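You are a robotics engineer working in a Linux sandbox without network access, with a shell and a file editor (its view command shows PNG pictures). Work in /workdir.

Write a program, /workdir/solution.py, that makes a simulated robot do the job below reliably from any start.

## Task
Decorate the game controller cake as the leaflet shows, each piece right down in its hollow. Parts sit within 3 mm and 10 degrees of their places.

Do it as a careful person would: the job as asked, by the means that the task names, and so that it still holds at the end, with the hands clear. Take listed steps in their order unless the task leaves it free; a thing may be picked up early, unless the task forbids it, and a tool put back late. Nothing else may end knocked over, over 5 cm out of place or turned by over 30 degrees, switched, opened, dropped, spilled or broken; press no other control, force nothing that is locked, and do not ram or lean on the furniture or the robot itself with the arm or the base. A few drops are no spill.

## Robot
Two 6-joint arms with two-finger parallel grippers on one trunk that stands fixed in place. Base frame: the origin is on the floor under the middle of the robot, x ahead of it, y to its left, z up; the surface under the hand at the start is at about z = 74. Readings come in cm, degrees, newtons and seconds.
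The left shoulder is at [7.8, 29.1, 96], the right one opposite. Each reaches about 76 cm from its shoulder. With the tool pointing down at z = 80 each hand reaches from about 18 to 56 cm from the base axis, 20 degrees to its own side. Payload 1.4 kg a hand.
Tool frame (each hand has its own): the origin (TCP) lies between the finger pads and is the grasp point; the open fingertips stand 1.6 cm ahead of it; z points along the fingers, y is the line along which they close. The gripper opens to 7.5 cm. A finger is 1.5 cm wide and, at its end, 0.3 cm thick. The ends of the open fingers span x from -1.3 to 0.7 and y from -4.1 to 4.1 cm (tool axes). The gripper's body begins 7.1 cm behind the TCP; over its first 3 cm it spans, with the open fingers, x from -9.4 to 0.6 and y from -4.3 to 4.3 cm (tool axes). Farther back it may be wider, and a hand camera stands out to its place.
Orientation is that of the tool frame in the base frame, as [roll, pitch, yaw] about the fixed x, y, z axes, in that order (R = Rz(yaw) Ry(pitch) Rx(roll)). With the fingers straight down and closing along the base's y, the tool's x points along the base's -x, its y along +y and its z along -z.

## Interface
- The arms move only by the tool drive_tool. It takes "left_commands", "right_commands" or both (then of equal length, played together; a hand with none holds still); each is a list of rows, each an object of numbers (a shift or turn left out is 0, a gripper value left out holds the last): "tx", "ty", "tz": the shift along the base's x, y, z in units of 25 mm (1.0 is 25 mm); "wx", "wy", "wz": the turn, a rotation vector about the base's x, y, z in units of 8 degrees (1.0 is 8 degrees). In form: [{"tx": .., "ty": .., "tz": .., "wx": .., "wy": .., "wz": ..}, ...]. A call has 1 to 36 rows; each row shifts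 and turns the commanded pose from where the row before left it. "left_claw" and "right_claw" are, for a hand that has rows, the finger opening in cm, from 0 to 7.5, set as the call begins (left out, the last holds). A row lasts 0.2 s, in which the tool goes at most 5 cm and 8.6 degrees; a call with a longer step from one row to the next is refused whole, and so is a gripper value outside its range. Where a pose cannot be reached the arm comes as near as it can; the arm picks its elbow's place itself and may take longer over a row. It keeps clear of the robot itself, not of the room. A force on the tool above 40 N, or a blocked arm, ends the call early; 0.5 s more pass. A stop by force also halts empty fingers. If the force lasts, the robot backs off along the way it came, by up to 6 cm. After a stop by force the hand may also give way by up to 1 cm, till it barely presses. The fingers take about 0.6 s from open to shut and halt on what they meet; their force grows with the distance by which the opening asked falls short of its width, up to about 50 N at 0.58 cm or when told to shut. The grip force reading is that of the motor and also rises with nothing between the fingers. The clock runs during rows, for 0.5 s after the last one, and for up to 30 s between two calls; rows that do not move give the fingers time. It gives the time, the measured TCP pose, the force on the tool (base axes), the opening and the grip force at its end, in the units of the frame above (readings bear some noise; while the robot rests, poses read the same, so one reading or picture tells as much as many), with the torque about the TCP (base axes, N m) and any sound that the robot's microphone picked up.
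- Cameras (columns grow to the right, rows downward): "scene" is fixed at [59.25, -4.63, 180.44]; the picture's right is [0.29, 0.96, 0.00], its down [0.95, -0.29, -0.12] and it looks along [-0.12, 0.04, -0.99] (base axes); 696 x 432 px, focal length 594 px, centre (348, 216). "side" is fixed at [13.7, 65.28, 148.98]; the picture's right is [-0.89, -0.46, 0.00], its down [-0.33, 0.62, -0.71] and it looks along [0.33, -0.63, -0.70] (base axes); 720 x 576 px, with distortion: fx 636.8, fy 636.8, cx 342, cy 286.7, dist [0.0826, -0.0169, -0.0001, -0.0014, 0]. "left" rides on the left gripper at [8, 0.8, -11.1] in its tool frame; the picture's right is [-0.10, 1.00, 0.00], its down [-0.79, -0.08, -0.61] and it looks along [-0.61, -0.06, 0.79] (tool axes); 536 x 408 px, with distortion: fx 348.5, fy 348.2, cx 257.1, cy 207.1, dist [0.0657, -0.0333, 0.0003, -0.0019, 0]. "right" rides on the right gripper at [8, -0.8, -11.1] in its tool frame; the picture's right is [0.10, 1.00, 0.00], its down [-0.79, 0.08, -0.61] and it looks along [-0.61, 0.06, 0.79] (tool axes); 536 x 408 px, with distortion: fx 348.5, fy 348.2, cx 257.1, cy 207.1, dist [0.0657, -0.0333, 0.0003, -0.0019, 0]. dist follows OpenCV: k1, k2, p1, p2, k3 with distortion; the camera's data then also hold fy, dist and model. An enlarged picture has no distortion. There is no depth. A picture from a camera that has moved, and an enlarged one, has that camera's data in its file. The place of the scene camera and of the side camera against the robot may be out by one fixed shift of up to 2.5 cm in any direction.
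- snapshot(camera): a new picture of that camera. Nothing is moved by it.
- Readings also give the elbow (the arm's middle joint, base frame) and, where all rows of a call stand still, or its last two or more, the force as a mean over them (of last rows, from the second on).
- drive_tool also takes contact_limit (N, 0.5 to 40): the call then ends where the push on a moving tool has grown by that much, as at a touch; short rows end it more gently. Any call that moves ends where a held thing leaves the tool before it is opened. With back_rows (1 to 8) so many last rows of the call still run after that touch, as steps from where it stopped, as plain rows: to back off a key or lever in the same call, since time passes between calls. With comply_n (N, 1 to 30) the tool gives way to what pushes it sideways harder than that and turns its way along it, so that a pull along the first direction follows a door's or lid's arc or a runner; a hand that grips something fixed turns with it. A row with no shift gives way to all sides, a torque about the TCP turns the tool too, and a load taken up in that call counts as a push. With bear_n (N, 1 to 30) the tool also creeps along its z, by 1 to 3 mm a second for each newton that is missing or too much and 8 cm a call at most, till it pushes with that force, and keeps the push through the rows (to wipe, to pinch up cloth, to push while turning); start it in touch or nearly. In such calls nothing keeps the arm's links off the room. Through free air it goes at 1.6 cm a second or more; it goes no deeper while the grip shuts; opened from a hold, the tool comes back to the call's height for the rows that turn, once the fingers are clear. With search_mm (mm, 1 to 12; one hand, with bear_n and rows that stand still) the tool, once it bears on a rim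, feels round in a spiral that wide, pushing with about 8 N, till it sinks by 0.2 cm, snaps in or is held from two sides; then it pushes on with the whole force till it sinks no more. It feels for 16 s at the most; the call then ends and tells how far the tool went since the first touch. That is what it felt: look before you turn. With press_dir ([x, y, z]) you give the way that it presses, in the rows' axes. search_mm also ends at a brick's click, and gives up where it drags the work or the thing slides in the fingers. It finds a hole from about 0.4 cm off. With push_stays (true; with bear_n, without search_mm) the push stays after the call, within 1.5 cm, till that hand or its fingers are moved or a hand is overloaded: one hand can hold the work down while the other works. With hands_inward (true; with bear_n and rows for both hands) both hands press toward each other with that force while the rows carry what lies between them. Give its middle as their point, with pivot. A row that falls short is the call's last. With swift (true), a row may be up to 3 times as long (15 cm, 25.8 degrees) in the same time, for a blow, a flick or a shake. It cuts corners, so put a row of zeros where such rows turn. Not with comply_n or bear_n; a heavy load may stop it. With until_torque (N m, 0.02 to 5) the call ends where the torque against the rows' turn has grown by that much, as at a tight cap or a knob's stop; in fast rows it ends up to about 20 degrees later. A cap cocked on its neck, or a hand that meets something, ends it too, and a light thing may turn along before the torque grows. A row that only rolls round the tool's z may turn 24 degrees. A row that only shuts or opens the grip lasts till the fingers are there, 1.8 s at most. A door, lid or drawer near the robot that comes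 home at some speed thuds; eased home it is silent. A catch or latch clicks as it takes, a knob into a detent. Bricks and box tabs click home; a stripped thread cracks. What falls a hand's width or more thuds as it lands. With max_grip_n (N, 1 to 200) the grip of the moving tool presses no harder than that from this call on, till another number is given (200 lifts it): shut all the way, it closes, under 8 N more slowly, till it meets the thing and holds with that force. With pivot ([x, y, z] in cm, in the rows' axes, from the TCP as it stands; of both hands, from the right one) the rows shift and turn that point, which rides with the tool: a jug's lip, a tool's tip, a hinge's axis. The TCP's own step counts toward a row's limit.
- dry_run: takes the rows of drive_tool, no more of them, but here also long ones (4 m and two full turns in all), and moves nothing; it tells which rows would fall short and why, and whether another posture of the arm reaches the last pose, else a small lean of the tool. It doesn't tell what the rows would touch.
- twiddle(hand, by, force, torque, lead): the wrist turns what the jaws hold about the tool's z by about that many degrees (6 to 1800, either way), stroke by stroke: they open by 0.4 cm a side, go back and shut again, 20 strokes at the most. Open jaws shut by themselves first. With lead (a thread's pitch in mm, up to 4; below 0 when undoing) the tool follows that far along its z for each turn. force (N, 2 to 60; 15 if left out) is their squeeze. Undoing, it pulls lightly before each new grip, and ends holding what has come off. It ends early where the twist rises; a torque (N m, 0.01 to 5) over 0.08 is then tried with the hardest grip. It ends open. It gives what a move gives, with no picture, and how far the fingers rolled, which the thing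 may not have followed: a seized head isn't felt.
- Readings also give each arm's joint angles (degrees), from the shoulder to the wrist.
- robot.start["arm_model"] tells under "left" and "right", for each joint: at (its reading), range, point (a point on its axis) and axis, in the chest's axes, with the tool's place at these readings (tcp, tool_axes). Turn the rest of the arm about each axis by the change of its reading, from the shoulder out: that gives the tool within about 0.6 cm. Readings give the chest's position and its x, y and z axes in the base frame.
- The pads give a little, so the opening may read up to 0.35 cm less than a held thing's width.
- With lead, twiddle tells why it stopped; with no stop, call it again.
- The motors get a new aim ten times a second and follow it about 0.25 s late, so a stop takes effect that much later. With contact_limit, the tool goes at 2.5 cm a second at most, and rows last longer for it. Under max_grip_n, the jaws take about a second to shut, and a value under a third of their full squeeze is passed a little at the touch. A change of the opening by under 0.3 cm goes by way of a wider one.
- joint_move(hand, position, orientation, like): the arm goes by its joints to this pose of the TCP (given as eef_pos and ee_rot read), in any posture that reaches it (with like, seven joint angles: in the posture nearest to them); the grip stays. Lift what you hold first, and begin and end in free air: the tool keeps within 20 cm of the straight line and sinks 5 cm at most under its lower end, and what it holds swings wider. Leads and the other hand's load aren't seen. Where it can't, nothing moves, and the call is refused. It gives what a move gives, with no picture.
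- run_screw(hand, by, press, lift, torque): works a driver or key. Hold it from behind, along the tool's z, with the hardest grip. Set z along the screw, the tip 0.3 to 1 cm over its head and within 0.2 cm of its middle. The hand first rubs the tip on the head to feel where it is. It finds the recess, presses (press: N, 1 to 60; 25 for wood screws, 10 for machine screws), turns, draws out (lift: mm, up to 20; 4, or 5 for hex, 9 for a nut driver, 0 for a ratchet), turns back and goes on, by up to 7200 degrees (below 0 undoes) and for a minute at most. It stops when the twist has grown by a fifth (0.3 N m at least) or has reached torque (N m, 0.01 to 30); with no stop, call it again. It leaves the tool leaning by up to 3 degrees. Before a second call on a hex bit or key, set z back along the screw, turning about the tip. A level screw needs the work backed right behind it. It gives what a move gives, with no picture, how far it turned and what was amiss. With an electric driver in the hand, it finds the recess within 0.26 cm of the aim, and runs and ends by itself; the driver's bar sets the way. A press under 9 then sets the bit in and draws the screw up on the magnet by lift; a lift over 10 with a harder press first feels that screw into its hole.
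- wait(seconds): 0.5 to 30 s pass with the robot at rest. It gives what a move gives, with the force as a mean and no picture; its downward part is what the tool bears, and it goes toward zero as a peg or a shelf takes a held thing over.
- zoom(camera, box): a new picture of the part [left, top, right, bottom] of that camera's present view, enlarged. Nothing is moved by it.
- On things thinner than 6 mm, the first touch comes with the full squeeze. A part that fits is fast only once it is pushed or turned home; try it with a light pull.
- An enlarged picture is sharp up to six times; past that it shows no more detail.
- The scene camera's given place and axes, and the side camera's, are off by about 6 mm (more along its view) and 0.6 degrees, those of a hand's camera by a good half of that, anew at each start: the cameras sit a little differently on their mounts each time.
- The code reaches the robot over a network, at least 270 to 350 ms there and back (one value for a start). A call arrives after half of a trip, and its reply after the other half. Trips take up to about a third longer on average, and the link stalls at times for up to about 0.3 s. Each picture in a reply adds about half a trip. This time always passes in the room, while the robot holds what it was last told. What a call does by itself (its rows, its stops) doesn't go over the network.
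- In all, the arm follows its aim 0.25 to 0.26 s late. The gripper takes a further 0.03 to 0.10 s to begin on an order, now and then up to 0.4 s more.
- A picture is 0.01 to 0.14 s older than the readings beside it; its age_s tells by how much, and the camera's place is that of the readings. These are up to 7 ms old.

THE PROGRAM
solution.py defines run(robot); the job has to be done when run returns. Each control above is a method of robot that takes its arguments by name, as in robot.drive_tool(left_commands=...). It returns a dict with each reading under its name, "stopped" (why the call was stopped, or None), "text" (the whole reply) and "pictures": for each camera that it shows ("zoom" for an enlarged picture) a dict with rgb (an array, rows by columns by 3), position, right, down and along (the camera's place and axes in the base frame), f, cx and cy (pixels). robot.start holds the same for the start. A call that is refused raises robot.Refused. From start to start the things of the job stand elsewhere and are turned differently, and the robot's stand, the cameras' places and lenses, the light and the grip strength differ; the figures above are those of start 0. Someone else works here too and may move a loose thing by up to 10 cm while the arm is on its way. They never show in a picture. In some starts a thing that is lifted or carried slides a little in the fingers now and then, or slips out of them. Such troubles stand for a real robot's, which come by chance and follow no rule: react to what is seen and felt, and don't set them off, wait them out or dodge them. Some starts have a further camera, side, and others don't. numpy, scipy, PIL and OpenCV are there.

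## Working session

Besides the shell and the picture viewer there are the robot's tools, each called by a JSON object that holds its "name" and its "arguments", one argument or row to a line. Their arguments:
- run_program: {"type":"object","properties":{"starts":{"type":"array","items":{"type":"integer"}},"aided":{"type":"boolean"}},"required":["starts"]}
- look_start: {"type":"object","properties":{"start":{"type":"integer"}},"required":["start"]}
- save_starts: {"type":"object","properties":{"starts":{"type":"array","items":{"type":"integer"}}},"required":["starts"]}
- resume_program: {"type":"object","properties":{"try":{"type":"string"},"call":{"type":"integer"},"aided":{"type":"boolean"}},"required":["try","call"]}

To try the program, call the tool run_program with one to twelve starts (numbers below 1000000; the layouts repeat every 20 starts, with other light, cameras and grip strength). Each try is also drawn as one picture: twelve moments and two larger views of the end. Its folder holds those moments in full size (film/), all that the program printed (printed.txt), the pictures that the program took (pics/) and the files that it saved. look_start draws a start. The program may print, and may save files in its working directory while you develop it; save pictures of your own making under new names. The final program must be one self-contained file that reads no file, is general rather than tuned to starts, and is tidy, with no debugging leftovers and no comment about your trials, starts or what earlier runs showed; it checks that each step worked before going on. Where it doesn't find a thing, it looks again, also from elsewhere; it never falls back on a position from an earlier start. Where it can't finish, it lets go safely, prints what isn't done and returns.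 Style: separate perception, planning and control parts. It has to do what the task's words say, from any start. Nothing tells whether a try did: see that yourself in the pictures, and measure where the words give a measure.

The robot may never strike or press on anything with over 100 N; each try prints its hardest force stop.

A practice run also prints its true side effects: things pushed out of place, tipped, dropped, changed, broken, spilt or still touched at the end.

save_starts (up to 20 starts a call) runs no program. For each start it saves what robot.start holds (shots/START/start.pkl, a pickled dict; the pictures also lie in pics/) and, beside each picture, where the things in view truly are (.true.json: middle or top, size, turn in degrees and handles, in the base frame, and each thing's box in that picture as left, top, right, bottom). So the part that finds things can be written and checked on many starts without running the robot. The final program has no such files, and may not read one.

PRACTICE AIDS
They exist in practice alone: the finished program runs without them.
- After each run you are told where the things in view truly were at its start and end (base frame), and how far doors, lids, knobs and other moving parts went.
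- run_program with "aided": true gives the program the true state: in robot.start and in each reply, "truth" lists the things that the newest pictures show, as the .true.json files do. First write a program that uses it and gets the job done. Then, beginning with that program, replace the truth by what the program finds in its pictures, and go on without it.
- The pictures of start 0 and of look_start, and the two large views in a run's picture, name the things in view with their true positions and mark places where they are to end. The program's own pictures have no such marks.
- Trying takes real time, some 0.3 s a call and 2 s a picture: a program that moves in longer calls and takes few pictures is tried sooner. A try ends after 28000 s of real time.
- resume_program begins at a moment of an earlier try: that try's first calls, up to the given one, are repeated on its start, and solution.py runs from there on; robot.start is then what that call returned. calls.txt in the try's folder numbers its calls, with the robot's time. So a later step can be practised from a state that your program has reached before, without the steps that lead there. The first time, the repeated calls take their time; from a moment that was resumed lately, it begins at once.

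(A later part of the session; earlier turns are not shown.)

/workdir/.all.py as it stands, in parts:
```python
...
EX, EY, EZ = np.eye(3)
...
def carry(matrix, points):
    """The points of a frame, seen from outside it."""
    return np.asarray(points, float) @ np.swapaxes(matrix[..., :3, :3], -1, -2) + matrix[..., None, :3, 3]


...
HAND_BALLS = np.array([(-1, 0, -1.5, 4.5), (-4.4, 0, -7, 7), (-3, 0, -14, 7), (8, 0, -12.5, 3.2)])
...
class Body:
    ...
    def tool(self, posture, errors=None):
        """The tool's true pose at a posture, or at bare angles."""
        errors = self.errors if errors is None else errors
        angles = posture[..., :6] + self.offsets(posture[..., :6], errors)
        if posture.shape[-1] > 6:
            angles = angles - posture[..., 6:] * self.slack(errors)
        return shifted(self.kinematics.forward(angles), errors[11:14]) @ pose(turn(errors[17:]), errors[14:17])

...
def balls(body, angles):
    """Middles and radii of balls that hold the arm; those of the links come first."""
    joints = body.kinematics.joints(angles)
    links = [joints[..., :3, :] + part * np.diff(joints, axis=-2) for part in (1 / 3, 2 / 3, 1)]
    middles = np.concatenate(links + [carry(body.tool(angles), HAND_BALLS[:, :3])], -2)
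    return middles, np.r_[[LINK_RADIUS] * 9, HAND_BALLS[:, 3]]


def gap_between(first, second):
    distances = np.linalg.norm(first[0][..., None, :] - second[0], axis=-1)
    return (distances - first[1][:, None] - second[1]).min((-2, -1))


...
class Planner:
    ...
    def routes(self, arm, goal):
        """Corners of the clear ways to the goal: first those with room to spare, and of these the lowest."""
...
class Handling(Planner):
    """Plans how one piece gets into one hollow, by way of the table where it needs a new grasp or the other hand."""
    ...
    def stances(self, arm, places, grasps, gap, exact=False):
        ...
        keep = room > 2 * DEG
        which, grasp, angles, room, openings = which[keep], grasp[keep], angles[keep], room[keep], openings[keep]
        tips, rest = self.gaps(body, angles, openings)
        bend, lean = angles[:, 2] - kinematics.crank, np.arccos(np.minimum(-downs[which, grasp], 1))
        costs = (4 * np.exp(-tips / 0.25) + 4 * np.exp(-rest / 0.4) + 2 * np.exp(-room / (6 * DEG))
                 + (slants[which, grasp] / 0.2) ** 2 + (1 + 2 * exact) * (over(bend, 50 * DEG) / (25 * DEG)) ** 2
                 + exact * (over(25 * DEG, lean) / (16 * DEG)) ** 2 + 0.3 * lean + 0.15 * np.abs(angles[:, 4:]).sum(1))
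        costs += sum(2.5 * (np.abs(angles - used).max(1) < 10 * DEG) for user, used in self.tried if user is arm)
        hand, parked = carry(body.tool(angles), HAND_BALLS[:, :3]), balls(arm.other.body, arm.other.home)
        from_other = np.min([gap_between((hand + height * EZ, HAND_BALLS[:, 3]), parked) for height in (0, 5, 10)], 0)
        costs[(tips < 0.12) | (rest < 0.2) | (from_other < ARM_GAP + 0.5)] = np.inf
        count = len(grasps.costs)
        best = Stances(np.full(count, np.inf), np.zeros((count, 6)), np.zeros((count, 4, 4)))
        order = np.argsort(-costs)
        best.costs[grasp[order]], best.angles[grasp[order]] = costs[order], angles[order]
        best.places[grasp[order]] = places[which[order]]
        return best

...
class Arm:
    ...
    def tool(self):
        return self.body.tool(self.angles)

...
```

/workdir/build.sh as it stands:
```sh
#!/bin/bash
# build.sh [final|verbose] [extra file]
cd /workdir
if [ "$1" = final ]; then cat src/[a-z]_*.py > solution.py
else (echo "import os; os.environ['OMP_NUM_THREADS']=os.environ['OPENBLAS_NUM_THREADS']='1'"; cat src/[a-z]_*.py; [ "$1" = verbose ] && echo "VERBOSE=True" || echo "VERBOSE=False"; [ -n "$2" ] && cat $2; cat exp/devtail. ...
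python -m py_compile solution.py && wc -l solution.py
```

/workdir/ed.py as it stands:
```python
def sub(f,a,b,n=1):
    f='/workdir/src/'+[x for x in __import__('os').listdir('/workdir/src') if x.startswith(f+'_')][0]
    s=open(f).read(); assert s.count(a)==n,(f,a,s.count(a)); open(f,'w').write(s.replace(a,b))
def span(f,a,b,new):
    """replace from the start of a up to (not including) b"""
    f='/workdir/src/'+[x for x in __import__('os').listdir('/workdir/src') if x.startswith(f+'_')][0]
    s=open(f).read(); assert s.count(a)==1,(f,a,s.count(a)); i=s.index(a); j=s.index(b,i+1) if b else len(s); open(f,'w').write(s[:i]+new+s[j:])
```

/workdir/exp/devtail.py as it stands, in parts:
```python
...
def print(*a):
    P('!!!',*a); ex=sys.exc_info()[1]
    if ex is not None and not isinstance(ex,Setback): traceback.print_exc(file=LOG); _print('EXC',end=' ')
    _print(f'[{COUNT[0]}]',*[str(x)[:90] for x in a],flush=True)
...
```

```bash
cd /workdir; cat t44.py; cat exp/devtail.py | head -150
```

```text
from t37 import *
# random layouts: does the planner get every piece into its hollow?
def dense(shape):
    out=[]
    for p in shape.parts:
        r=np.random.default_rng(0); a,b=r.integers(len(p),size=(2,1500)); t=r.random((1500,1)); out+=[p,p[a]*t+p[b]*(1-t)]
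    return np.vstack(out)
def settle_on(g,shape,rot,xy):
    pts=dense(shape)
    def h(r): q=pts@r.T; return (g[cells(q+xy)]-q[:,2]).max()
    for st in(8,4,2,1):
        for _ in range(12):
            c=[turn(st*DEG*w)@rot for w in yaws(12)[:,:,0]]; hs=[h(r) for r in c]
            if min(hs)<h(rot)-.004: rot=c[int(np.argmin(hs))]
            else: break
    return pose(rot,np.r_[xy[:2],h(rot)])
def layout(seed):
    rng=np.random.default_rng(seed); runs=sorted([r for r in glob.glob('runs/022_start*')]+glob.glob('runs/024_start*')+['runs/023_start%d'%s for s in(42,44,56)])
    run=runs[rng.integers(len(runs))]; run='runs/025_start69' if run.endswith('022_start1') else run; R=Run(run); A={h:FakeArm(h,R.B[h]) for h in R.B}; A['left'].other,A['right'].other=A['right'],A['left']
    sc=R.scene(); g=sc.ground(); tray=distances_from(footprint(carry(sc.cake,TRAY))); hold=distances_from(footprint(sc.holders[0].parts()[0]))
    ys=sorted(b.pose[1,3] for b in sc.boards)
    for name in [h.piece for h in HOLLOWS]+['red button']:
        shape=PIECES[name][0]
        while True:
            s=-1 if 'button' in name else 1; xy=np.array([rng.uniform(35,66),ys[s>0]+s*rng.uniform(-30,13),0])
            if abs(xy[1]-ys[s>0])>13 and xy[0]>39: continue
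            rest=rng.choice(3,p=[.75,.2,.05] if shape is not CROSS else [1,0,0]); rot=about(2,rng.uniform(0,7))@raising(shape.rests[rest])
            fp=footprint(carry(pose(rot,xy),shape.points))
            if tray[fp].min()<.6 or hold[fp].min()<.3 or not grown(sc.open,-1)[fp].all() or any(np.linalg.norm(p.pose[:2,3]-xy[:2])<max(3.7,p.shape.radius+shape.radius) for p in sc.pieces): continue
            pl=pose(rot,np.r_[xy[:2],g[fp].max()+shape.drop(rot)])
            if np.ptp(g[fp])>.3: pl=settle_on(g,shape,rot,xy)
            if shape.round and nearest_rest(shape,pl[:3,:3])[2]>8*DEG and rng.random()<.8: continue
            sc.pieces.append(Thing(name,*PIECES[name],pl,True)); break
    return run,sc,list(A.values())
def chain(sc,arms,hollow,piece,say):
    log=[]
    for step in range(6):
        for a in arms: a.read,a.piece,a.opening=a.home,None,7.5
        P=Planner(sc,piece)
        if not any(len(P.viewpoints(a,piece.pose[:3,3],piece.shape.radius,looking_down(60),a.other.home)) for a in arms): return 'NO VIEW',log
        H=Handling(sc,arms,piece,hollow,[]); c=H.choose_grasp()
        if c is None: return 'NO GRASP',log
        a,q,gr=c; a.opening=gr.widths[0]+1.3; top=H.ascent(a,q)[-1]
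        if next(H.routes(a,top),None) is None: return 'NO WAY TO PICK',log
        a.read=q; tips,rest=H.gaps(a.body,q,a.opening); a.opening=gr.widths[0]; a.piece,a.grasp,a.hold=piece,gr,gripped(piece.shape,inverse(a.tool)@piece.pose)
        a.read=H.ascent(a,q)[-1]; q2,place,final=H.choose_destination(a,True); top=H.ascent(a,q2)[-1]
        log.append('%s w%.1f tips %.2f rest %.2f bend %.0f/%.0f'%('lr'[arms.index(a)],gr.widths[0],tips,rest,(q[2]-a.kinematics.crank)/DEG,(q2[2]-a.kinematics.crank)/DEG))
        if next(H.routes(a,top),None) is None: return 'NO WAY TO PUT',log
        if final:
            a.read=top; target=carry(sc.cake,[(*hollow.place,.4)])[0]
            V=H.viewpoints(a.other,target,.8,looking_down(32,[target-(a.body.tool(q2)@a.body.mount)[:3,3]],75),q2)
            piece.pose=sc.cake@hollow.seat()
            return ('ok' if any(next(H.routes(a.other,v),None) is not None for v in V[:6]) else 'NO WATCHER'),log
        piece.pose=pose(nearest_rest(piece.shape,place[:3,:3])[0],place[:3,3]); piece.pose[2,3]=sc.ground()[cells(place[:3,3])]+piece.shape.drop(piece.pose[:3,:3])
    return 'ENDLESS',log
if __name__=='__main__':
  for seed in range(int(sys.argv[1]),int(sys.argv[2])):
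    run,sc,arms=layout(seed); n=[]
    for hollow in [h for step in STEPS for h in sorted(step,key=lambda h:-(sc.cake@h.seat())[0,3])]:
        seat=sc.cake@hollow.seat(); piece=min((p for p in sc.pieces if p.name==hollow.piece and p not in sc.filled.values()),key=lambda p:np.linalg.norm(p.pose[:3,3]-seat[:3,3])); p0=piece.pose.copy()
        try: r,log=chain(sc,arms,hollow,piece,False)
        except Setback as e: r,log=str(e),[]
        n.append(len(log))
        if r!='ok' or len(log)>3: print('  ',seed,HOLLOWS.index(hollow),hollow.piece,p0[:3,3]-[0,0,sc.table],'tilt %.0f'%(angle_between(p0[:3,2],EZ)/DEG),r,log)
        piece.pose=seat; sc.filled[hollow]=piece
    print(seed,run[5:],n,flush=True)

# ---------------- dev instrumentation ----------------
import pickle, time, traceback, functools, sys
np.set_printoptions(precision=2,suppress=True,linewidth=200)
SIM=[0]; EVENTS=[]; COUNT=[0]; MOVES=[]; JOB=[None]; T0=time.time(); CALLS=[0]; LAST=[None]; TRUTH={}; LOG=open('log.txt','w')
def snap_scene(sc): return dict(cake=sc.cake.copy(),pieces=[(p.name,p.pose.copy(),p.sure) for p in sc.pieces],filled={HOLLOWS.index(h):sc.pieces.index(p) for h,p in sc.filled.items()})
def vinfo(v): return dict(n=v.n,pose=v.pose.copy(),tool=v.tool.copy(),focal=v.focal,centre=v.centre,opening=v.opening,tint=v.tint,other=v.other_arm,posture=v.posture,side=v.side)
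def sinfo(s): return dict(view=vinfo(s.view),hidden=np.packbits(s.hidden),doubt=s.doubt,depth_doubt=s.depth_doubt,floor=s.floor)
_print=print
def P(*a): _print(f'[{COUNT[0]}|{CALLS[0]}]',*a,file=LOG,flush=True)
def print(*a):
    P('!!!',*a); ex=sys.exc_info()[1]
    if ex is not None and not isinstance(ex,Setback): traceback.print_exc(file=LOG); _print('EXC',end=' ')
    _print(f'[{COUNT[0]}]',*[str(x)[:90] for x in a],flush=True)
def wrap(owner,name,after=None,before=None):
    f=getattr(owner,name) if owner else globals()[name]
    def g(*a,**k):
        c=before(*a,**k) if before else None
        r=f(*a,**k)
        if after: after(r,c,*a,**k)
        return r
    setattr(owner,name,g) if owner else globals().__setitem__(name,g)
def caller(n=3): return sys._getframe(n).f_code.co_name
def a_call(r,c,arm,control,**k):
    if control=='dry_run':
        if 'fall short' in r['text']: P('DRY',arm.side,r['text'][:200])
        return
    CALLS[0]+=1; LAST[0]=r; SIM[0]=r.get('time',SIM[0])
    if 'out of reach' in r['text']: P('SHORT',[l for l in r['text'].split('\n') if 'out of reach' in l])
    if r.get('stopped'): P('STOPPED',r['stopped'])
    for l in r['text'].split('\n'):
        if 'sound' in l.lower() or 'thud' in l.lower(): P('SOUND',l[:150])
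    if r.get('truth') and control=='zoom': TRUTH[COUNT[0]+1]=r['truth']
wrap(Arm,'call',a_call)
wrap(Arm,'swing',lambda r,c,arm,corners:P('resync',arm.side,not arm.adrift) if c else None,lambda arm,corners:arm.adrift)
def a_look(v,c,arm,*a,**k): COUNT[0]+=1; v.n=COUNT[0]; v.side=arm.side; EVENTS.append(('look',vinfo(v)))
wrap(Arm,'look',a_look)
wrap(Arm,'follow',lambda r,c,arm,corners,*a,**k: MOVES.append(dict(side=arm.side,start=c[0],corners=np.array(corners),end=arm.angles,sag=c[1],band=arm.band(corners[-1])-arm.widening+c[2],adrift=arm.adrift,n=COUNT[0],by=caller(),force=LAST[0].get(arm.side+'_wrist_force'))),lambda arm,*a,**k:(arm.angles,arm.sag.copy(),arm.widening.copy()))
def dsc(f): return f"{f.place[:3,3]} tilt {angle_between(f.place[:3,2],EZ)/DEG:.0f} s{np.round(f.supports,2)}"
DOME=[]
wrap(None,'dome_evidence',lambda r,c,*a:DOME.append(r))
def a_loc(r,c,scene,thing,views,near,reach):
    f,clear=r
    P('locate',thing.name,dsc(f),'clear' if clear else 'UNCLEAR','el',[int(np.arcsin(-unit(near-v.pose[:3,3])[2])/DEG) for v in views],np.round(DOME,1) if DOME else ''); EVENTS.append(('locate',dict(name=thing.name,views=[vinfo(v) for v in views],near=near,reach=reach,place=f.place,scene=snap_scene(scene),index=scene.pieces.index(thing) if thing in scene.pieces else None)))
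wrap(None,'locate',a_loc,lambda *a:DOME.clear())
def domes(thing,f,sights): return np.round([dome_evidence(s,shifted(f.place,d)) for s,d in zip(sights,f.drifts)],1) if thing.shape is BUTTON else ''
def a_refit(f,c,thing,start,sights,firm,reach,axis):
    d=difference(f.place,start); P(' ',caller(),d[:3],np.round(d[3:]/DEG,1),'s',np.round(f.supports,2),f.seen,domes(thing,f,sights)); EVENTS.append(('refit',dict(name=thing.name,start=start,sights=[sinfo(s) for s in sights],firm=firm,reach=reach,axis=axis,place=f.place,drifts=f.drifts,by=caller())))
wrap(None,'refit',a_refit)
FC=[]
def a_fc(r,c,view,start,hidden,firm,reach,seated=()):
    if caller()=='set_right': FC.append((r[0],hidden))
wrap(None,'fit_cake',a_fc)
def a_anchor(v,c,an,view):
    EVENTS.append(('anchor',dict(raw=c[0],view=vinfo(view),move=c[1],doubt=c[2],after=an.move,hidden=np.packbits(FC[0][1]),scene=snap_scene(an.scene))))
    cake=an.scene.cake; d=difference(an.move@cake,c[1]@cake)[:3]
    if FC[0][0].support<.7 or FC[0][0].seen<40 or an.doubt>.01 or VERBOSE: P('    rims',view.side,d,' '.join(f'{f.support:.2f}/{f.seen}' for f,_ in FC),'doubt %.2f'%an.doubt)
wrap(Anchor,'set_right',a_anchor,lambda an,view:(FC.clear(),(vinfo(view),an.move.copy(),an.doubt))[1])
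def a_meas(cake,c,job,arm,hollow,anchors):
    R=inverse(cake)@arm.tool@arm.hold; P('    over seat',R[:3,3]-hollow.seat()[:3,3],'tilt %.1f'%(np.arccos(min(1,abs(R[2,2])))/DEG),'yaw %.1f'%(wrapped(4*np.arctan2(R[1,0],R[0,0]))/4/DEG))
wrap(Decorator,'measure',a_meas)
def resid(arm,goal,frame,tol,loose=(SHOULDER,)):
    q=arm.angles+(arm.correction(goal,frame,tol,loose)*np.eye(6)[SHOULDER] if loose else 0); return difference(goal,arm.body.tool(q)@frame)[:3]
RIM=[None]
wrap(Arm,'trim',lambda r,c,arm,tool,tol:P('    trim',c,'->',difference(tool,arm.tool)[:3]),lambda arm,tool,tol:difference(tool,arm.tool)[:3])
wrap(Arm,'line_up',lambda r,c,arm,goal,frame,tol:(P('    line_up',c,'->',resid(arm,goal,frame,tol),r),RIM.__setitem__(0,(shifted(goal,.1*EZ),frame))),resid)
wrap(Arm,'dip',lambda r,c,arm,depth:P('  dip %.2f'%depth,'sunk',difference(RIM[0][0],arm.tool@RIM[0][1])[:3],'F',LAST[0].get(arm.side+'_wrist_force')))
wrap(Decorator,'try_entering',lambda r,c,job,arm,*a:P('  ENTERED' if r else '  MISSED',difference(RIM[0][0],arm.tool@RIM[0][1])[:3]))
wrap(Arm,'slide',lambda r,c,arm,tool,*a,**k:P('  pressed',difference(tool,arm.tool)[:3]) if caller()=='put_down' and a else None)
wrap(Arm,'shut',lambda r,c,arm:P('  shut',arm.side,arm.opening,'lean %.0f'%(np.arcsin(-arm.tool[2,0])/DEG),'tips %.2f'%JOB[0].tips(arm)))
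Decorator.tips=lambda job,arm:(lambda p:(p[:,2]-job.scene.ground()[cells(p)]).min())(carry(arm.tool,gripper_points(arm.opening,4)))
wrap(Handling,'choose_destination',lambda r,c,h,arm,m:P('dest',r[1][:3,3],'tilt %.0f'%(angle_between(r[1][:3,2],EZ)/DEG),'IN' if r[2] else 'LAYOVER','bend %.0f'%((r[0][2]-arm.kinematics.crank)/DEG),'lean %.0f'%(np.arcsin(-arm.body.tool(r[0])[2,0])/DEG)))
_ft=fit_thing
def fit_thing(thing,start,sights,firm,reach=.4,prior=None,drifts=None):
    f=_ft(thing,start,sights,firm,reach,prior,drifts)
    if sys._getframe(1).f_code.co_name=='seated_pose':
        d=difference(f.place,start); P('seated?',thing.name,d[:3],np.round(d[3:]/DEG,1),np.round(f.supports,2),f.seen,domes(thing,f,sights)); EVENTS.append(('refit',dict(name=thing.name,start=start,sights=[sinfo(s) for s in sights],firm=firm,reach=reach,axis=EZ,place=f.place,drifts=f.drifts,by='seated')))
    return f
wrap(Decorator,'__init__',lambda r,c,job,robot:JOB.__setitem__(0,job))
def b_fill(job,h):
    if h not in job.scene.filled: P('=====',h.piece,'t %.0f cpu %.0f sim %.0f'%(time.time()-T0,time.process_time(),SIM[0])); dump()
wrap(Decorator,'fill',None,b_fill)
wrap(Lookout,'search',lambda r,c,job,name,*a:P('search ->',r and r.pose[:3,3]),lambda job,name,near,*a:P('SEARCH',name,near))
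wrap(Lookout,'follow_cake',lambda r,c,job:P('FOLLOW CAKE' if difference(job.scene.cake,c).any() and np.abs(difference(job.scene.cake,c)).max()>1e-6 else 'cake in place',difference(job.scene.cake,c)),lambda job:job.scene.cake.copy())
def a_again(r,c,view,before):
    after,_=fit_cake(view,before.place,view.covered,firmness(0.5,1*DEG),1.2); pts=[(*h.place,0) for h in HOLLOWS]
    P('stayed' if r else 'CAKE MOVED','%.2f/%d -> %.2f/%d'%(before.support,before.seen,after.support,after.seen),'%.2f'%(np.linalg.norm(view.project(carry(before.place,pts))-view.project(carry(after.place,pts)),axis=1).max()/view.scale(before.place[:3,3])))
wrap(None,'shows_cake_again',a_again)
def a_look_again(r,c,job):
    sc=job.scene; P('look again',[b.pose[:2,3] for b in c],'->',[b.pose[:2,3] for b in sc.boards+sc.holders])
wrap(Lookout,'look_again',a_look_again,lambda job:job.scene.boards+job.scene.holders)
wrap(Lookout,'face',lambda r,c,job,arm,*a:None if r else P('NO VIEW',arm.side))
wrap(Body,'fit_mount',lambda r,c,body,view:P('mount %.2f'%r))
def a_survey(views,c,job):
    sc=job.scene; P('cake',sc.cake[:3,3],'%.1f'%np.degrees(np.arctan2(sc.cake[1,0],sc.cake[0,0])),len(sc.boards),len(sc.holders))
    EVENTS.append(('scene',dict(cake=sc.cake,boards=[b.pose for b in sc.boards],holders=[b.pose for b in sc.holders],open=np.packbits(sc.open),field=np.packbits(sc.field),bounds=np.float16(sc.bounds-sc.table),views=[vinfo(v) for v in views],
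      bodies={a.side:(a.body.mount,a.body.tint,a.body.errors) for a in job.arms})))
wrap(Lookout,'survey',a_survey)
def dump():
    st={k:(v if k!='pictures' else {c:{a:b for a,b in p.items() if a!='rgb'} for c,p in v.items()}) for k,v in JOB[0].arms[0].robot.start.items()}
    pickle.dump(dict(events=EVENTS,moves=MOVES,start=st,truth=TRUTH),open('ev.pkl','wb'))
_run=run
def run(robot):
    cv2.setNumThreads(1)
    try: _run(robot)
    except Exception: traceback.print_exc(file=sys.stdout); traceback.print_exc(file=LOG)
    finally:
        P('end t %.0f cpu %.0f'%(time.time()-T0,time.process_time())); dump(); LOG.close()
```

```bash
cd /workdir; cat > e_tmp.py <<'EOF'
from ed import *
sub('g','''        hand, parked = carry(body.tool(angles), HAND_BALLS[:, :3]), balls(arm.other.body, arm.other.home)
        from_other = np.min([gap_between((hand + height * EZ, HAND_BALLS[:, 3]), parked) for height in (0, 5, 10)], 0)
''','''        (middles, radii), parked = balls(body, angles), balls(arm.other.body, arm.other.home)
        from_other = np.min([gap_between((middles + height * EZ, radii), parked) for height in (0, 5, 10)], 0)
''')
EOF
python e_tmp.py; time python t44.py 189 190; time python t44.py 45 46
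```

```text
189 023_start42 [1, 2, 2, 1, 1, 1, 2, 1, 1]
45 024_start52 [1, 2, 1, 2, 1, 1, 1, 1, 1]
real	0m46.758s
user	0m45.530s
sys	0m1.428s

real	0m29.272s
user	0m28.389s
sys	0m1.068s
```

```bash
cd /workdir; export OMP_NUM_THREADS=1 OPENBLAS_NUM_THREADS=1; (timeout 560 python t44.py 200 220 > /tmp/c1.txt 2>&1 &) ; timeout 560 python t44.py 220 240 > /tmp/c2.txt 2>&1; sleep 5; cat /tmp/c1.txt /tmp/c2.txt
```

```text
200 022_start0 [1, 2, 1, 1, 1, 2, 1, 1, 2]
201 022_start17 [1, 2, 1, 1, 1, 1, 1, 2, 1]
202 022_start13 [1, 2, 1, 1, 1, 1, 1, 1, 1]
203 022_start19 [1, 1, 2, 1, 1, 1, 1, 1, 1]
204 024_start46 [1, 1, 1, 1, 1, 1, 1, 1, 1]
205 023_start56 [1, 1, 1, 1, 1, 2, 1, 1, 1]
206 023_start56 [1, 2, 2, 1, 1, 1, 1, 1, 1]
207 025_start69 [1, 1, 1, 1, 1, 1, 2, 2, 1]
208 024_start52 [1, 2, 1, 1, 2, 1, 1, 2, 1]
209 024_start46 [1, 1, 2, 1, 1, 1, 1, 1, 1]
210 022_start17 [1, 1, 1, 1, 1, 2, 1, 1, 1]
211 022_start13 [1, 1, 1, 1, 2, 1, 3, 1, 1]
212 022_start0 [1, 3, 1, 1, 1, 1, 1, 1, 2]
   213 1 bar [36.54 37.04  0.6 ] tilt 90 NO WAY TO PICK []
213 022_start13 [1, 2, 0, 1, 1, 1, 1, 2, 1]
214 022_start0 [1, 1, 1, 2, 1, 1, 1, 1, 1]
215 024_start51 [1, 1, 2, 1, 1, 1, 1, 1, 1]
216 024_start54 [1, 1, 1, 1, 1, 2, 1, 1, 1]
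217 024_start46 [1, 2, 1, 1, 1, 1, 1, 1, 2]
220 024_start48 [1, 1, 1, 1, 1, 1, 1, 1, 2]
221 022_start19 [1, 1, 1, 1, 1, 1, 1, 1, 1]
222 023_start42 [1, 1, 1, 1, 1, 2, 1, 1, 1]
223 022_start19 [1, 1, 1, 3, 1, 1, 1, 2, 1]
224 024_start51 [1, 2, 2, 1, 1, 2, 1, 1, 1]
225 024_start51 [1, 1, 2, 2, 1, 1, 1, 1, 1]
226 024_start52 [1, 1, 1, 1, 2, 1, 1, 1, 2]
227 023_start42 [1, 2, 2, 1, 1, 2, 1, 1, 1]
228 024_start45 [1, 1, 1, 1, 1, 1, 1, 1, 1]
229 023_start56 [1, 2, 1, 1, 1, 1, 2, 1, 2]
230 024_start43 [1, 1, 2, 1, 1, 1, 1, 1, 1]
231 022_start15 [1, 2, 1, 1, 2, 1, 2, 1, 1]
232 024_start45 [1, 1, 1, 1, 1, 2, 1, 1, 1]
233 025_start69 [1, 2, 1, 1, 1, 1, 1, 1, 1]
234 023_start44 [1, 1, 1, 1, 1, 1, 2, 1, 1]
235 024_start45 [1, 1, 1, 2, 1, 1, 2, 1, 1]
236 023_start56 [1, 1, 1, 1, 1, 1, 1, 1, 1]
237 024_start48 [1, 1, 1, 2, 2, 1, 2, 1, 1]
238 024_start45 [1, 1, 1, 2, 1, 1, 1, 2, 1]
239 024_start51 [1, 1, 2, 1, 1, 1, 1, 1, 1]
```

```bash
cd /workdir; cat t47.py; export OMP_NUM_THREADS=1 OPENBLAS_NUM_THREADS=1; python t47.py 213 1 2>&1 | head -60
```

```text
import t44
from t44 import *
seed,hi=int(sys.argv[1]),int(sys.argv[2])
run,sc,arms=layout(seed)
_r=Planner.routes
def routes(P,arm,goal):
    r=list(itertools.islice(_r(P,arm,goal),1))
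    if not r:
        start=arm.angles; print('start',start/DEG,'goal',goal/DEG,'home',arm.home/DEG, arm.body.tool(start)[:3,3],arm.body.tool(goal)[:3,3])
        for c in ([goal],[raised(start,6),raised(goal,6),goal],[raised(start,15),raised(goal,15),goal],[raised(start,5),arm.home,raised(goal,5),goal]):
            path=path_along(start,arm.kinematics.limited(c),1.2*DEG); k=max(1,len(path)//25)
            print('gap',P.headroom(arm,path)[::k],P.headroom(arm,path)[-1]); print('room',arm.kinematics.room(path)[::k]/DEG); print('other',gap_between(balls(arm.body,path),balls(arm.other.body,arm.other.angles)).min())
    return iter(r)
Planner.routes=routes
for hollow in [h for step in STEPS for h in sorted(step,key=lambda h:-(sc.cake@h.seat())[0,3])]:
    seat=sc.cake@hollow.seat(); piece=min((p for p in sc.pieces if p.name==hollow.piece and p not in sc.filled.values()),key=lambda p:np.linalg.norm(p.pose[:3,3]-seat[:3,3]))
    if HOLLOWS.index(hollow)==hi or hi<0: print(chain(sc,arms,hollow,piece,False))
    piece.pose=seat; sc.filled[hollow]=piece
start [  4.99 -15.2  117.01  73.19   0.     0.01] goal [  3.41  -1.8  152.59 -10.1   24.26  21.01] home [  4.99 -15.2  117.01  73.19   0.     0.01] [23.71 30.88 97.91] [35.44 36.28 83.36]
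gap [3.32 3.32 3.32 3.32 3.32 3.32 3.32 3.32 3.32 3.32 3.32 3.32 3.32 3.32 3.32 3.32 3.32 3.32 3.32 3.32 3.32 3.32 3.32 2.88 2.65 2.31 1.68 1.06 1.57 1.57 1.57 1.57 1.57
 1.57 1.84 1.71] 1.707989908809651
room [12.81 15.18 17.56 19.94 22.32 24.7  27.08 29.46 31.84 34.22 36.6  38.98 41.36 42.78 41.76 40.74 39.73 38.71 37.69 36.68 35.66 34.64 33.63 32.61 31.59 30.58 29.56 28.54
 27.53 26.51 25.49 24.48 23.46 22.44 21.43 20.41]
other 48.141746341320506
gap [3.32 3.32 3.32 3.32 3.32 3.32 3.32 3.32 3.32 3.32 3.32 3.32 3.32 3.32 3.32 3.32 3.32 3.32 3.32 3.32 2.98 2.3  1.65 1.02 0.82 0.82 1.57 1.57 1.71] 1.707989908809651
room [12.81  9.3   5.79  7.   10.57 14.14 17.71 21.28 24.85 28.42 31.99 35.56 39.13 39.73 38.2  36.68 35.15 33.63 32.1  30.58 29.05 27.53 26.   24.48 22.95 21.43 20.41 20.41
 20.41]
other 47.95262044392663
gap [3.32 3.32 3.32 3.32 3.32 3.32 3.32 3.32 3.32 3.32 3.32 3.32 3.32 3.32 3.32 3.32 3.32 3.32 3.32 3.09 2.   0.95 0.32 0.82 1.57 1.71] 1.707989908809651
room [12.81  9.96  7.11  4.27  1.42  2.36  7.09 11.82 16.55 21.27 26.   30.73 35.46 37.09 34.87 32.64 30.42 28.19 25.97 23.75 21.52 20.41 20.41 20.41 20.41 20.41]
other 47.94539703579964
gap [3.32 3.32 3.32 3.32 3.32 3.32 3.32 3.32 3.32 3.32 3.32 3.32 3.32 3.32 3.32 3.32 3.32 3.32 3.32 3.13 2.46 1.65 1.22 0.82 0.82 1.57 1.57 2.02] 1.707989908809651
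room [12.81  9.39  5.98  9.39 12.81 16.39 19.97 23.56 27.14 30.73 34.31 37.9  41.48 40.98 39.31 37.64 35.98 34.31 32.64 30.97 29.31 27.64 25.97 24.3  22.63 20.97 20.41 20.41]
other 47.96637651586019
('NO WAY TO PICK', [])
```

```bash
cd /workdir; python - <<'EOF'
s=open('t44.py').read()
s=s.replace("    log=[]\n    for step in range(6):","    log=[]; tried=[]\n    for step in range(8):")
s=s.replace("H=Handling(sc,arms,piece,hollow,[])","H=Handling(sc,arms,piece,hollow,tried)")
s=s.replace("        if next(H.routes(a,top),None) is None: return 'NO WAY TO PICK',log\n","        if next(H.routes(a,top),None) is None: tried+=3*[(a,q)]; log.append('no way'); print('   (no way to pick, again)'); continue\n")
open('t44.py','w').write(s)
EOF
export OMP_NUM_THREADS=1 OPENBLAS_NUM_THREADS=1; python t44.py 213 214; ./build.sh dev
```

```text
   (no way to pick, again)
213 022_start13 [1, 2, 3, 1, 1, 1, 1, 2, 1]
2435 solution.py
```

{"name": "run_program", "arguments": {
  "starts": [71,72,74,76,78,65,81]
}}

```text
start 71: the program ran to its end; ended at 1282 s after 600 calls; force stops 0; side effects: none; picture: runs/028_start71/film.png
truly, at the start (base frame, cm): controller cake middle [51.5, -8.5, 77.0], turned -90.0 degrees; pink sugar button middle [42.8, -39.9, 75.9], turned -170.0 degrees; green sugar button middle [59.6, -32.4, 75.9], turned -136.0 degrees; yellow sugar button middle [64.2, -39.9, 75.0], turned -143.0 degrees; orange sugar button middle [56.2, -26.4, 75.0], turned -178.0 degrees; sugar cross middle [63.6, 28.6, 74.9], turned 124.0 degrees; sugar bar middle [36.3, 6.8, 74.9], turned -99.0 degrees; chocolate thumb stick middle [39.1, 19.8, 76.4], turned 131.0 degrees; sugar bar middle [53.3, 29.6, 74.6], turned -9.0 degrees; chocolate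 thumb stick middle [46.2, 11.2, 77.4], turned -96.0 degrees; red sugar button middle [46.5, -40.5, 75.9], turned 90.0 degrees; folded blue t-shirt middle [49.2, 67.1, 77.1], turned -89.0 degrees; button board middle [51.5, -36.5, 74.5], turned -90.0 degrees; folded navy t-shirt middle [49.5, 67.5, 75.0], turned -91.0 degrees; stick board middle [51.5, 19.5, 75.4], turned -90.0 degrees
truly, at the end (base frame, cm): controller cake middle [51.5, -8.5, 77.0], turned -90.0 degrees; pink sugar button middle [56.4, -17.3, 80.3], turned -144.0 degrees; green sugar button middle [53.8, -19.8, 80.3], turned -127.0 degrees; yellow sugar button middle [51.3, -17.3, 80.4], turned -128.0 degrees; orange sugar button middle [53.8, -14.8, 80.3], turned 51.0 degrees; sugar cross middle [53.9, 0.3, 80.3], turned 90.0 degrees; sugar bar middle [55.1, -6.5, 80.3], turned -89.0 degrees; chocolate thumb stick middle [49.2, -12.5, 80.4], turned 97.0 degrees; sugar bar middle [55.1, -10.5, 80.3], turned 90.0 degrees; chocolate thumb stick middle [49.1, -4.4, 80.4], turned -112.0 degrees; red sugar button middle [46.5, -40.5, 75.9], turned 90.0 degrees; button board middle [51.5, -36.5, 74.5], turned -90.0 degrees; stick board middle [51.5, 19.5, 75.4], turned -90.0 degrees
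[166] All pieces are in place.

start 72: the program ran to its end; ended at 1128 s after 566 calls; force stops 0; side effects: none; picture: runs/028_start72/film.png
truly, at the start (base frame, cm): controller cake middle [52.4, -7.5, 77.0], turned -93.0 degrees; pink sugar button middle [56.2, -48.1, 75.0], turned -55.0 degrees; green sugar button middle [58.6, -42.8, 75.9], turned 10.0 degrees; yellow sugar button middle [61.2, -46.6, 75.0], turned -136.0 degrees; orange sugar button middle [53.0, -30.9, 75.9], turned -169.0 degrees; sugar cross middle [48.9, 31.9, 74.9], turned -87.0 degrees; sugar bar middle [36.5, -16.2, 74.9], turned -59.0 degrees; chocolate thumb stick middle [48.0, 15.7, 77.4], turned 139.0 degrees; sugar bar middle [41.1, 20.3, 75.4], turned 148.0 degrees; chocolate thumb stick middle [36.8, 10.8, 76.4], turned 175.0 degrees; red sugar button middle [46.5, -40.5, 75.9], turned 90.0 degrees; stick board middle [51.5, 19.5, 75.4], turned -90.0 degrees; folded blue t-shirt middle [49.2, 67.1, 77.1], turned -89.0 degrees; folded navy t-shirt middle [49.5, 67.5, 75.0], turned -91.0 degrees; button board middle [51.5, -36.5, 74.5], turned -90.0 degrees
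truly, at the end (base frame, cm): controller cake middle [52.4, -7.5, 77.0], turned -93.0 degrees; pink sugar button middle [56.8, -16.6, 80.3], turned -16.0 degrees; green sugar button middle [54.2, -18.9, 80.3], turned 18.0 degrees; yellow sugar button middle [51.8, -16.3, 80.4], turned -108.0 degrees; orange sugar button middle [54.4, -13.9, 80.3], turned -175.0 degrees; sugar cross middle [55.4, 1.1, 80.3], turned -94.0 degrees; sugar bar middle [56.1, -5.6, 80.3], turned -92.0 degrees; chocolate thumb stick middle [50.3, -3.3, 80.4], turned 120.0 degrees; sugar bar middle [55.9, -9.7, 80.3], turned 89.0 degrees; chocolate thumb stick middle [49.9, -11.4, 80.4], turned 159.0 degrees; red sugar button middle [46.5, -40.5, 75.9], turned 90.0 degrees; button board middle [51.5, -36.5, 74.5], turned -90.0 degrees; stick board middle [51.5, 19.5, 75.4], turned -90.0 degrees
[124] yellow button: the yellow button is no longer where it was
[167] All pieces are in place.

start 74: the program ran to its end; ended at 1065 s after 519 calls; force stops 0; side effects: none; picture: runs/028_start74/film.png
truly, at the start (base frame, cm): controller cake middle [51.9, 0.8, 77.0], turned -87.0 degrees; pink sugar button middle [62.1, -34.9, 75.0], turned 32.0 degrees; green sugar button middle [53.8, -18.4, 75.9], turned 11.0 degrees; yellow sugar button middle [54.7, -32.6, 75.9], turned -156.0 degrees; orange sugar button middle [43.3, -26.9, 75.9], turned -163.0 degrees; sugar cross middle [61.4, 31.2, 75.8], turned 154.0 degrees; sugar bar middle [49.8, 41.2, 74.9], turned 109.0 degrees; chocolate thumb stick middle [56.3, 41.0, 76.4], turned 69.0 degrees; sugar bar middle [35.6, 22.2, 74.9], turned 27.0 degrees; chocolate thumb stick middle [36.4, 16.4, 76.4],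 turned -70.0 degrees; red sugar button middle [46.5, -30.5, 75.9], turned 90.0 degrees; button board middle [51.5, -26.5, 74.5], turned -90.0 degrees; stick board middle [51.5, 29.5, 75.4], turned -90.0 degrees; folded blue t-shirt middle [49.2, 77.1, 77.1], turned -89.0 degrees; folded navy t-shirt middle [49.5, 77.5, 75.0], turned -91.0 degrees
truly, at the end (base frame, cm): controller cake middle [51.9, 0.8, 77.0], turned -87.0 degrees; pink sugar button middle [57.2, -7.8, 80.3], turned 66.0 degrees; green sugar button middle [54.7, -10.4, 80.3], turned 11.0 degrees; yellow sugar button middle [52.2, -8.0, 80.4], turned -143.0 degrees; orange sugar button middle [54.5, -5.4, 80.3], turned -167.0 degrees; sugar cross middle [53.9, 9.8, 80.3], turned -177.0 degrees; sugar bar middle [55.3, 3.1, 80.3], turned 92.0 degrees; chocolate thumb stick middle [49.3, 4.7, 80.4], turned 32.0 degrees; sugar bar middle [55.6, -1.0, 80.3], turned 93.0 degrees; chocolate thumb stick middle [49.6, -3.2, 80.4], turned -86.0 degrees; red sugar button middle [46.5, -30.5, 75.9], turned 90.0 degrees; stick board middle [51.5, 29.5, 75.4], turned -90.0 degrees; button board middle [51.5, -26.5, 74.5], turned -90.0 degrees
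[152] All pieces are in place.

start 76: the program ran to its end; ended at 1389 s after 663 calls; force stops 0; side effects: none; picture: runs/028_start76/film.png
truly, at the start (base frame, cm): controller cake middle [42.5, 1.3, 77.0], turned -80.0 degrees; pink sugar button middle [60.6, -38.5, 75.0], turned 73.0 degrees; green sugar button middle [59.4, -19.7, 75.9], turned -55.0 degrees; yellow sugar button middle [40.7, -21.4, 75.0], turned 9.0 degrees; orange sugar button middle [55.5, -34.3, 75.9], turned 11.0 degrees; sugar cross middle [47.5, 41.5, 74.9], turned -47.0 degrees; sugar bar middle [64.4, 28.7, 74.9], turned 171.0 degrees; chocolate thumb stick middle [39.1, 26.6, 76.4], turned -57.0 degrees; sugar bar middle [55.6, 41.3, 74.6], turned -121.0 degrees; chocolate thumb stick middle [45.2, 23.1, 77.4], turned -103.0 degrees; red sugar button middle [46.5, -30.5, 75.9], turned 90.0 degrees; stick board middle [51.5, 29.5, 75.4], turned -90.0 degrees; button board middle [51.5, -26.5, 74.5], turned -90.0 degrees; folded blue t-shirt middle [49.2, 77.1, 77.1], turned -89.0 degrees; folded navy t-shirt middle [49.5, 77.5, 75.0], turned -91.0 degrees
truly, at the end (base frame, cm): controller cake middle [42.5, 1.3, 77.0], turned -80.0 degrees; pink sugar button middle [48.7, -6.6, 80.3], turned 115.0 degrees; green sugar button middle [46.7, -9.4, 80.3], turned -37.0 degrees; yellow sugar button middle [43.9, -7.3, 80.4], turned 12.0 degrees; orange sugar button middle [45.9, -4.5, 80.3], turned 47.0 degrees; sugar cross middle [43.4, 10.4, 80.3], turned -81.0 degrees; sugar bar middle [46.3, 0.1, 80.3], turned 100.0 degrees; chocolate thumb stick middle [39.5, 4.9, 80.4], turned -75.0 degrees; sugar bar middle [45.7, 3.9, 80.3], turned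 -83.0 degrees; chocolate thumb stick middle [40.8, -2.9, 80.4], turned -137.0 degrees; red sugar button middle [46.5, -30.5, 75.9], turned 90.0 degrees; stick board middle [51.5, 29.5, 75.4], turned -90.0 degrees; button board middle [51.5, -26.5, 74.5], turned -90.0 degrees
[57] cross: the cross is no longer where it was
[95] bar: the fingers are held up beside the bar
[197] All pieces are in place.

start 78: the program ran to its end; ended at 1224 s after 618 calls; force stops 0; side effects: none; picture: runs/028_start78/film.png
truly, at the start (base frame, cm): controller cake middle [52.4, 1.8, 77.0], turned -88.0 degrees; pink sugar button middle [58.5, -25.9, 75.9], turned -157.0 degrees; green sugar button middle [59.5, -19.6, 75.9], turned -130.0 degrees; yellow sugar button middle [37.8, 1.6, 75.0], turned 50.0 degrees; orange sugar button middle [53.3, -29.4, 75.9], turned -128.0 degrees; sugar cross middle [37.0, 33.1, 74.9], turned 91.0 degrees; sugar bar middle [56.2, 22.2, 75.9], turned -140.0 degrees; chocolate thumb stick middle [35.6, 10.7, 76.4], turned -139.0 degrees; sugar bar middle [37.6, 23.3, 74.9], turned -110.0 degrees; chocolate thumb stick middle [62.4, 29.3, 76.4], turned -2.0 degrees; red sugar button middle [46.5, -30.5, 75.9], turned 90.0 degrees; button board middle [51.5, -26.5, 74.5], turned -90.0 degrees; stick board middle [51.3, 29.6, 75.4], turned -88.0 degrees
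truly, at the end (base frame, cm): controller cake middle [52.4, 1.8, 77.0], turned -88.0 degrees; pink sugar button middle [57.7, -6.9, 80.3], turned -140.0 degrees; green sugar button middle [55.3, -9.5, 80.3], turned -84.0 degrees; yellow sugar button middle [52.6, -7.1, 80.4], turned 37.0 degrees; orange sugar button middle [55.2, -4.4, 80.3], turned -94.0 degrees; sugar cross middle [54.4, 10.7, 80.3], turned 93.0 degrees; sugar bar middle [56.2, -0.1, 80.3], turned -86.0 degrees; chocolate thumb stick middle [50.1, -2.4, 80.4], turned -148.0 degrees; sugar bar middle [55.9, 3.9, 80.3], turned -89.0 degrees; chocolate thumb stick middle [49.9, 5.7, 80.4], turned -30.0 degrees; red sugar button middle [46.5, -30.5, 75.9], turned 90.0 degrees; button board middle [51.5, -26.5, 74.5], turned -90.0 degrees; stick board middle [51.3, 29.6, 75.4], turned -88.0 degrees
[102] green button: the green button is no longer where it was
[179] All pieces are in place.

start 65: the program ran to its end; ended at 947 s after 493 calls; force stops 0; side effects: none; picture: runs/028_start65/film.png
truly, at the start (base frame, cm): controller cake middle [47.2, 5.1, 77.0], turned -91.0 degrees; pink sugar button middle [62.8, -14.9, 75.0], turned 132.0 degrees; green sugar button middle [59.5, -20.4, 75.9], turned -84.0 degrees; yellow sugar button middle [62.8, -24.5, 75.0], turned -170.0 degrees; orange sugar button middle [55.3, -34.6, 75.0], turned -72.0 degrees; sugar cross middle [48.7, 44.2, 75.6], turned 151.0 degrees; sugar bar middle [38.6, 34.1, 74.9], turned 78.0 degrees; chocolate thumb stick middle [52.7, 26.4, 77.4], turned -179.0 degrees; sugar bar middle [40.8, 42.5, 75.4], turned -12.0 degrees; chocolate thumb stick middle [56.7, 46.0, 76.4], turned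 -10.0 degrees; red sugar button middle [46.5, -25.5, 75.9], turned 90.0 degrees; stick board middle [51.5, 34.5, 75.4], turned -90.0 degrees; button board middle [51.5, -21.5, 74.5], turned -90.0 degrees
truly, at the end (base frame, cm): controller cake middle [47.2, 5.1, 77.0], turned -91.0 degrees; pink sugar button middle [52.0, -3.8, 80.3], turned 144.0 degrees; green sugar button middle [49.5, -6.1, 80.3], turned -65.0 degrees; yellow sugar button middle [47.0, -3.6, 80.4], turned -164.0 degrees; orange sugar button middle [49.5, -1.2, 80.3], turned -48.0 degrees; sugar cross middle [49.6, 13.9, 80.3], turned 90.0 degrees; sugar bar middle [50.9, 7.1, 80.3], turned -91.0 degrees; chocolate thumb stick middle [44.8, 9.2, 80.4], turned 152.0 degrees; sugar bar middle [50.7, 3.2, 80.3], turned -91.0 degrees; chocolate thumb stick middle [44.7, 1.2, 80.4], turned -61.0 degrees; red sugar button middle [46.5, -25.5, 75.9], turned 90.0 degrees; stick board middle [51.5, 34.5, 75.4], turned -90.0 degrees; button board middle [51.5, -21.5, 74.5], turned -90.0 degrees
[146] All pieces are in place.

start 81: the program ran to its end; ended at 1074 s after 532 calls; force stops 0; side effects: none; picture: runs/028_start81/film.png
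truly, at the start (base frame, cm): controller cake middle [53.3, 2.0, 77.0], turned 89.0 degrees; pink sugar button middle [59.0, -33.9, 75.9], turned 126.0 degrees; green sugar button middle [54.5, -18.1, 75.9], turned -71.0 degrees; yellow sugar button middle [51.5, -23.3, 75.9], turned 65.0 degrees; orange sugar button middle [63.0, -31.4, 75.0], turned -1.0 degrees; sugar cross middle [38.5, 38.1, 75.5], turned -30.0 degrees; sugar bar middle [53.8, 41.9, 74.9], turned 58.0 degrees; chocolate thumb stick middle [52.1, 36.6, 77.4], turned 161.0 degrees; sugar bar middle [51.9, 21.8, 75.9], turned 170.0 degrees; chocolate thumb stick middle [65.3, 30.8, 76.4], turned 7.0 degrees; red sugar button middle [46.5, -30.5, 75.9], turned 90.0 degrees; stick board middle [49.7, 29.9, 75.4], turned -91.0 degrees; button board middle [51.5, -26.5, 74.5], turned -90.0 degrees; folded blue t-shirt middle [49.2, 77.1, 77.1], turned -89.0 degrees
truly, at the end (base frame, cm): controller cake middle [53.3, 2.0, 77.0], turned 89.0 degrees; pink sugar button middle [48.6, 10.9, 80.3], turned 164.0 degrees; green sugar button middle [51.0, 13.3, 80.3], turned -53.0 degrees; yellow sugar button middle [53.5, 10.8, 80.4], turned -138.0 degrees; orange sugar button middle [50.9, 8.4, 80.3], turned 37.0 degrees; sugar cross middle [50.7, -6.8, 80.3], turned 0.0 degrees; sugar bar middle [49.7, 4.0, 80.3], turned -93.0 degrees; chocolate thumb stick middle [55.8, 5.9, 80.4], turned 127.0 degrees; sugar bar middle [49.7, 0.0, 80.3], turned 90.0 degrees; chocolate thumb stick middle [55.5, -2.0, 80.4], turned -20.0 degrees; red sugar button middle [46.5, -30.5, 75.9], turned 90.0 degrees; stick board middle [49.7, 29.9, 75.4], turned -91.0 degrees; button board middle [51.5, -26.5, 74.5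], turned -90.0 degrees
[154] All pieces are in place.
```

```bash
cd /workdir; ls runs/028_start76; cp -r src data/src_r28; for r in runs/028_*; do echo == $r; grep -E 'MISSED|SHORT|DRY|STOPPED|SOUND|NO VIEW|SEARCH|FOLLOW|CAKE MOVED|!!!|UNCLEAR' $r/log.txt | cut -c1-200; done
```

```text
calls.txt
ev.pkl
film
film.png
log.txt
pics
printed.txt
solution.py
== runs/028_start65
[82|215]   MISSED [-0.35  0.21 -0.71]
[146|418] !!! All pieces are in place.
== runs/028_start71
[166|505] !!! All pieces are in place.
== runs/028_start72
[28|66] locate bar [40.81 20.97 75.43] tilt 15 s[0.7  0.18] UNCLEAR el [62, 23] 
[124|345] !!! yellow button: the yellow button is no longer where it was
[136|378] SEARCH yellow button [ 61.94 -45.66  74.51]
[167|475] !!! All pieces are in place.
== runs/028_start74
[152|439] !!! All pieces are in place.
== runs/028_start76
[57|132] !!! cross: the cross is no longer where it was
[69|164] SEARCH cross [46.8  41.03 74.81]
[95|240] !!! bar: the fingers are held up beside the bar
[197|568] !!! All pieces are in place.
== runs/028_start78
[75|212]   MISSED [-0.1   0.07 -0.06]
[102|293] !!! green button: the green button is no longer where it was
[114|326] SEARCH green button [ 60.23 -18.71  75.71]
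[136|399]   MISSED [-0.26  0.17 -0.2 ]
[179|535] !!! All pieces are in place.
== runs/028_start81
[154|453] !!! All pieces are in place.
```

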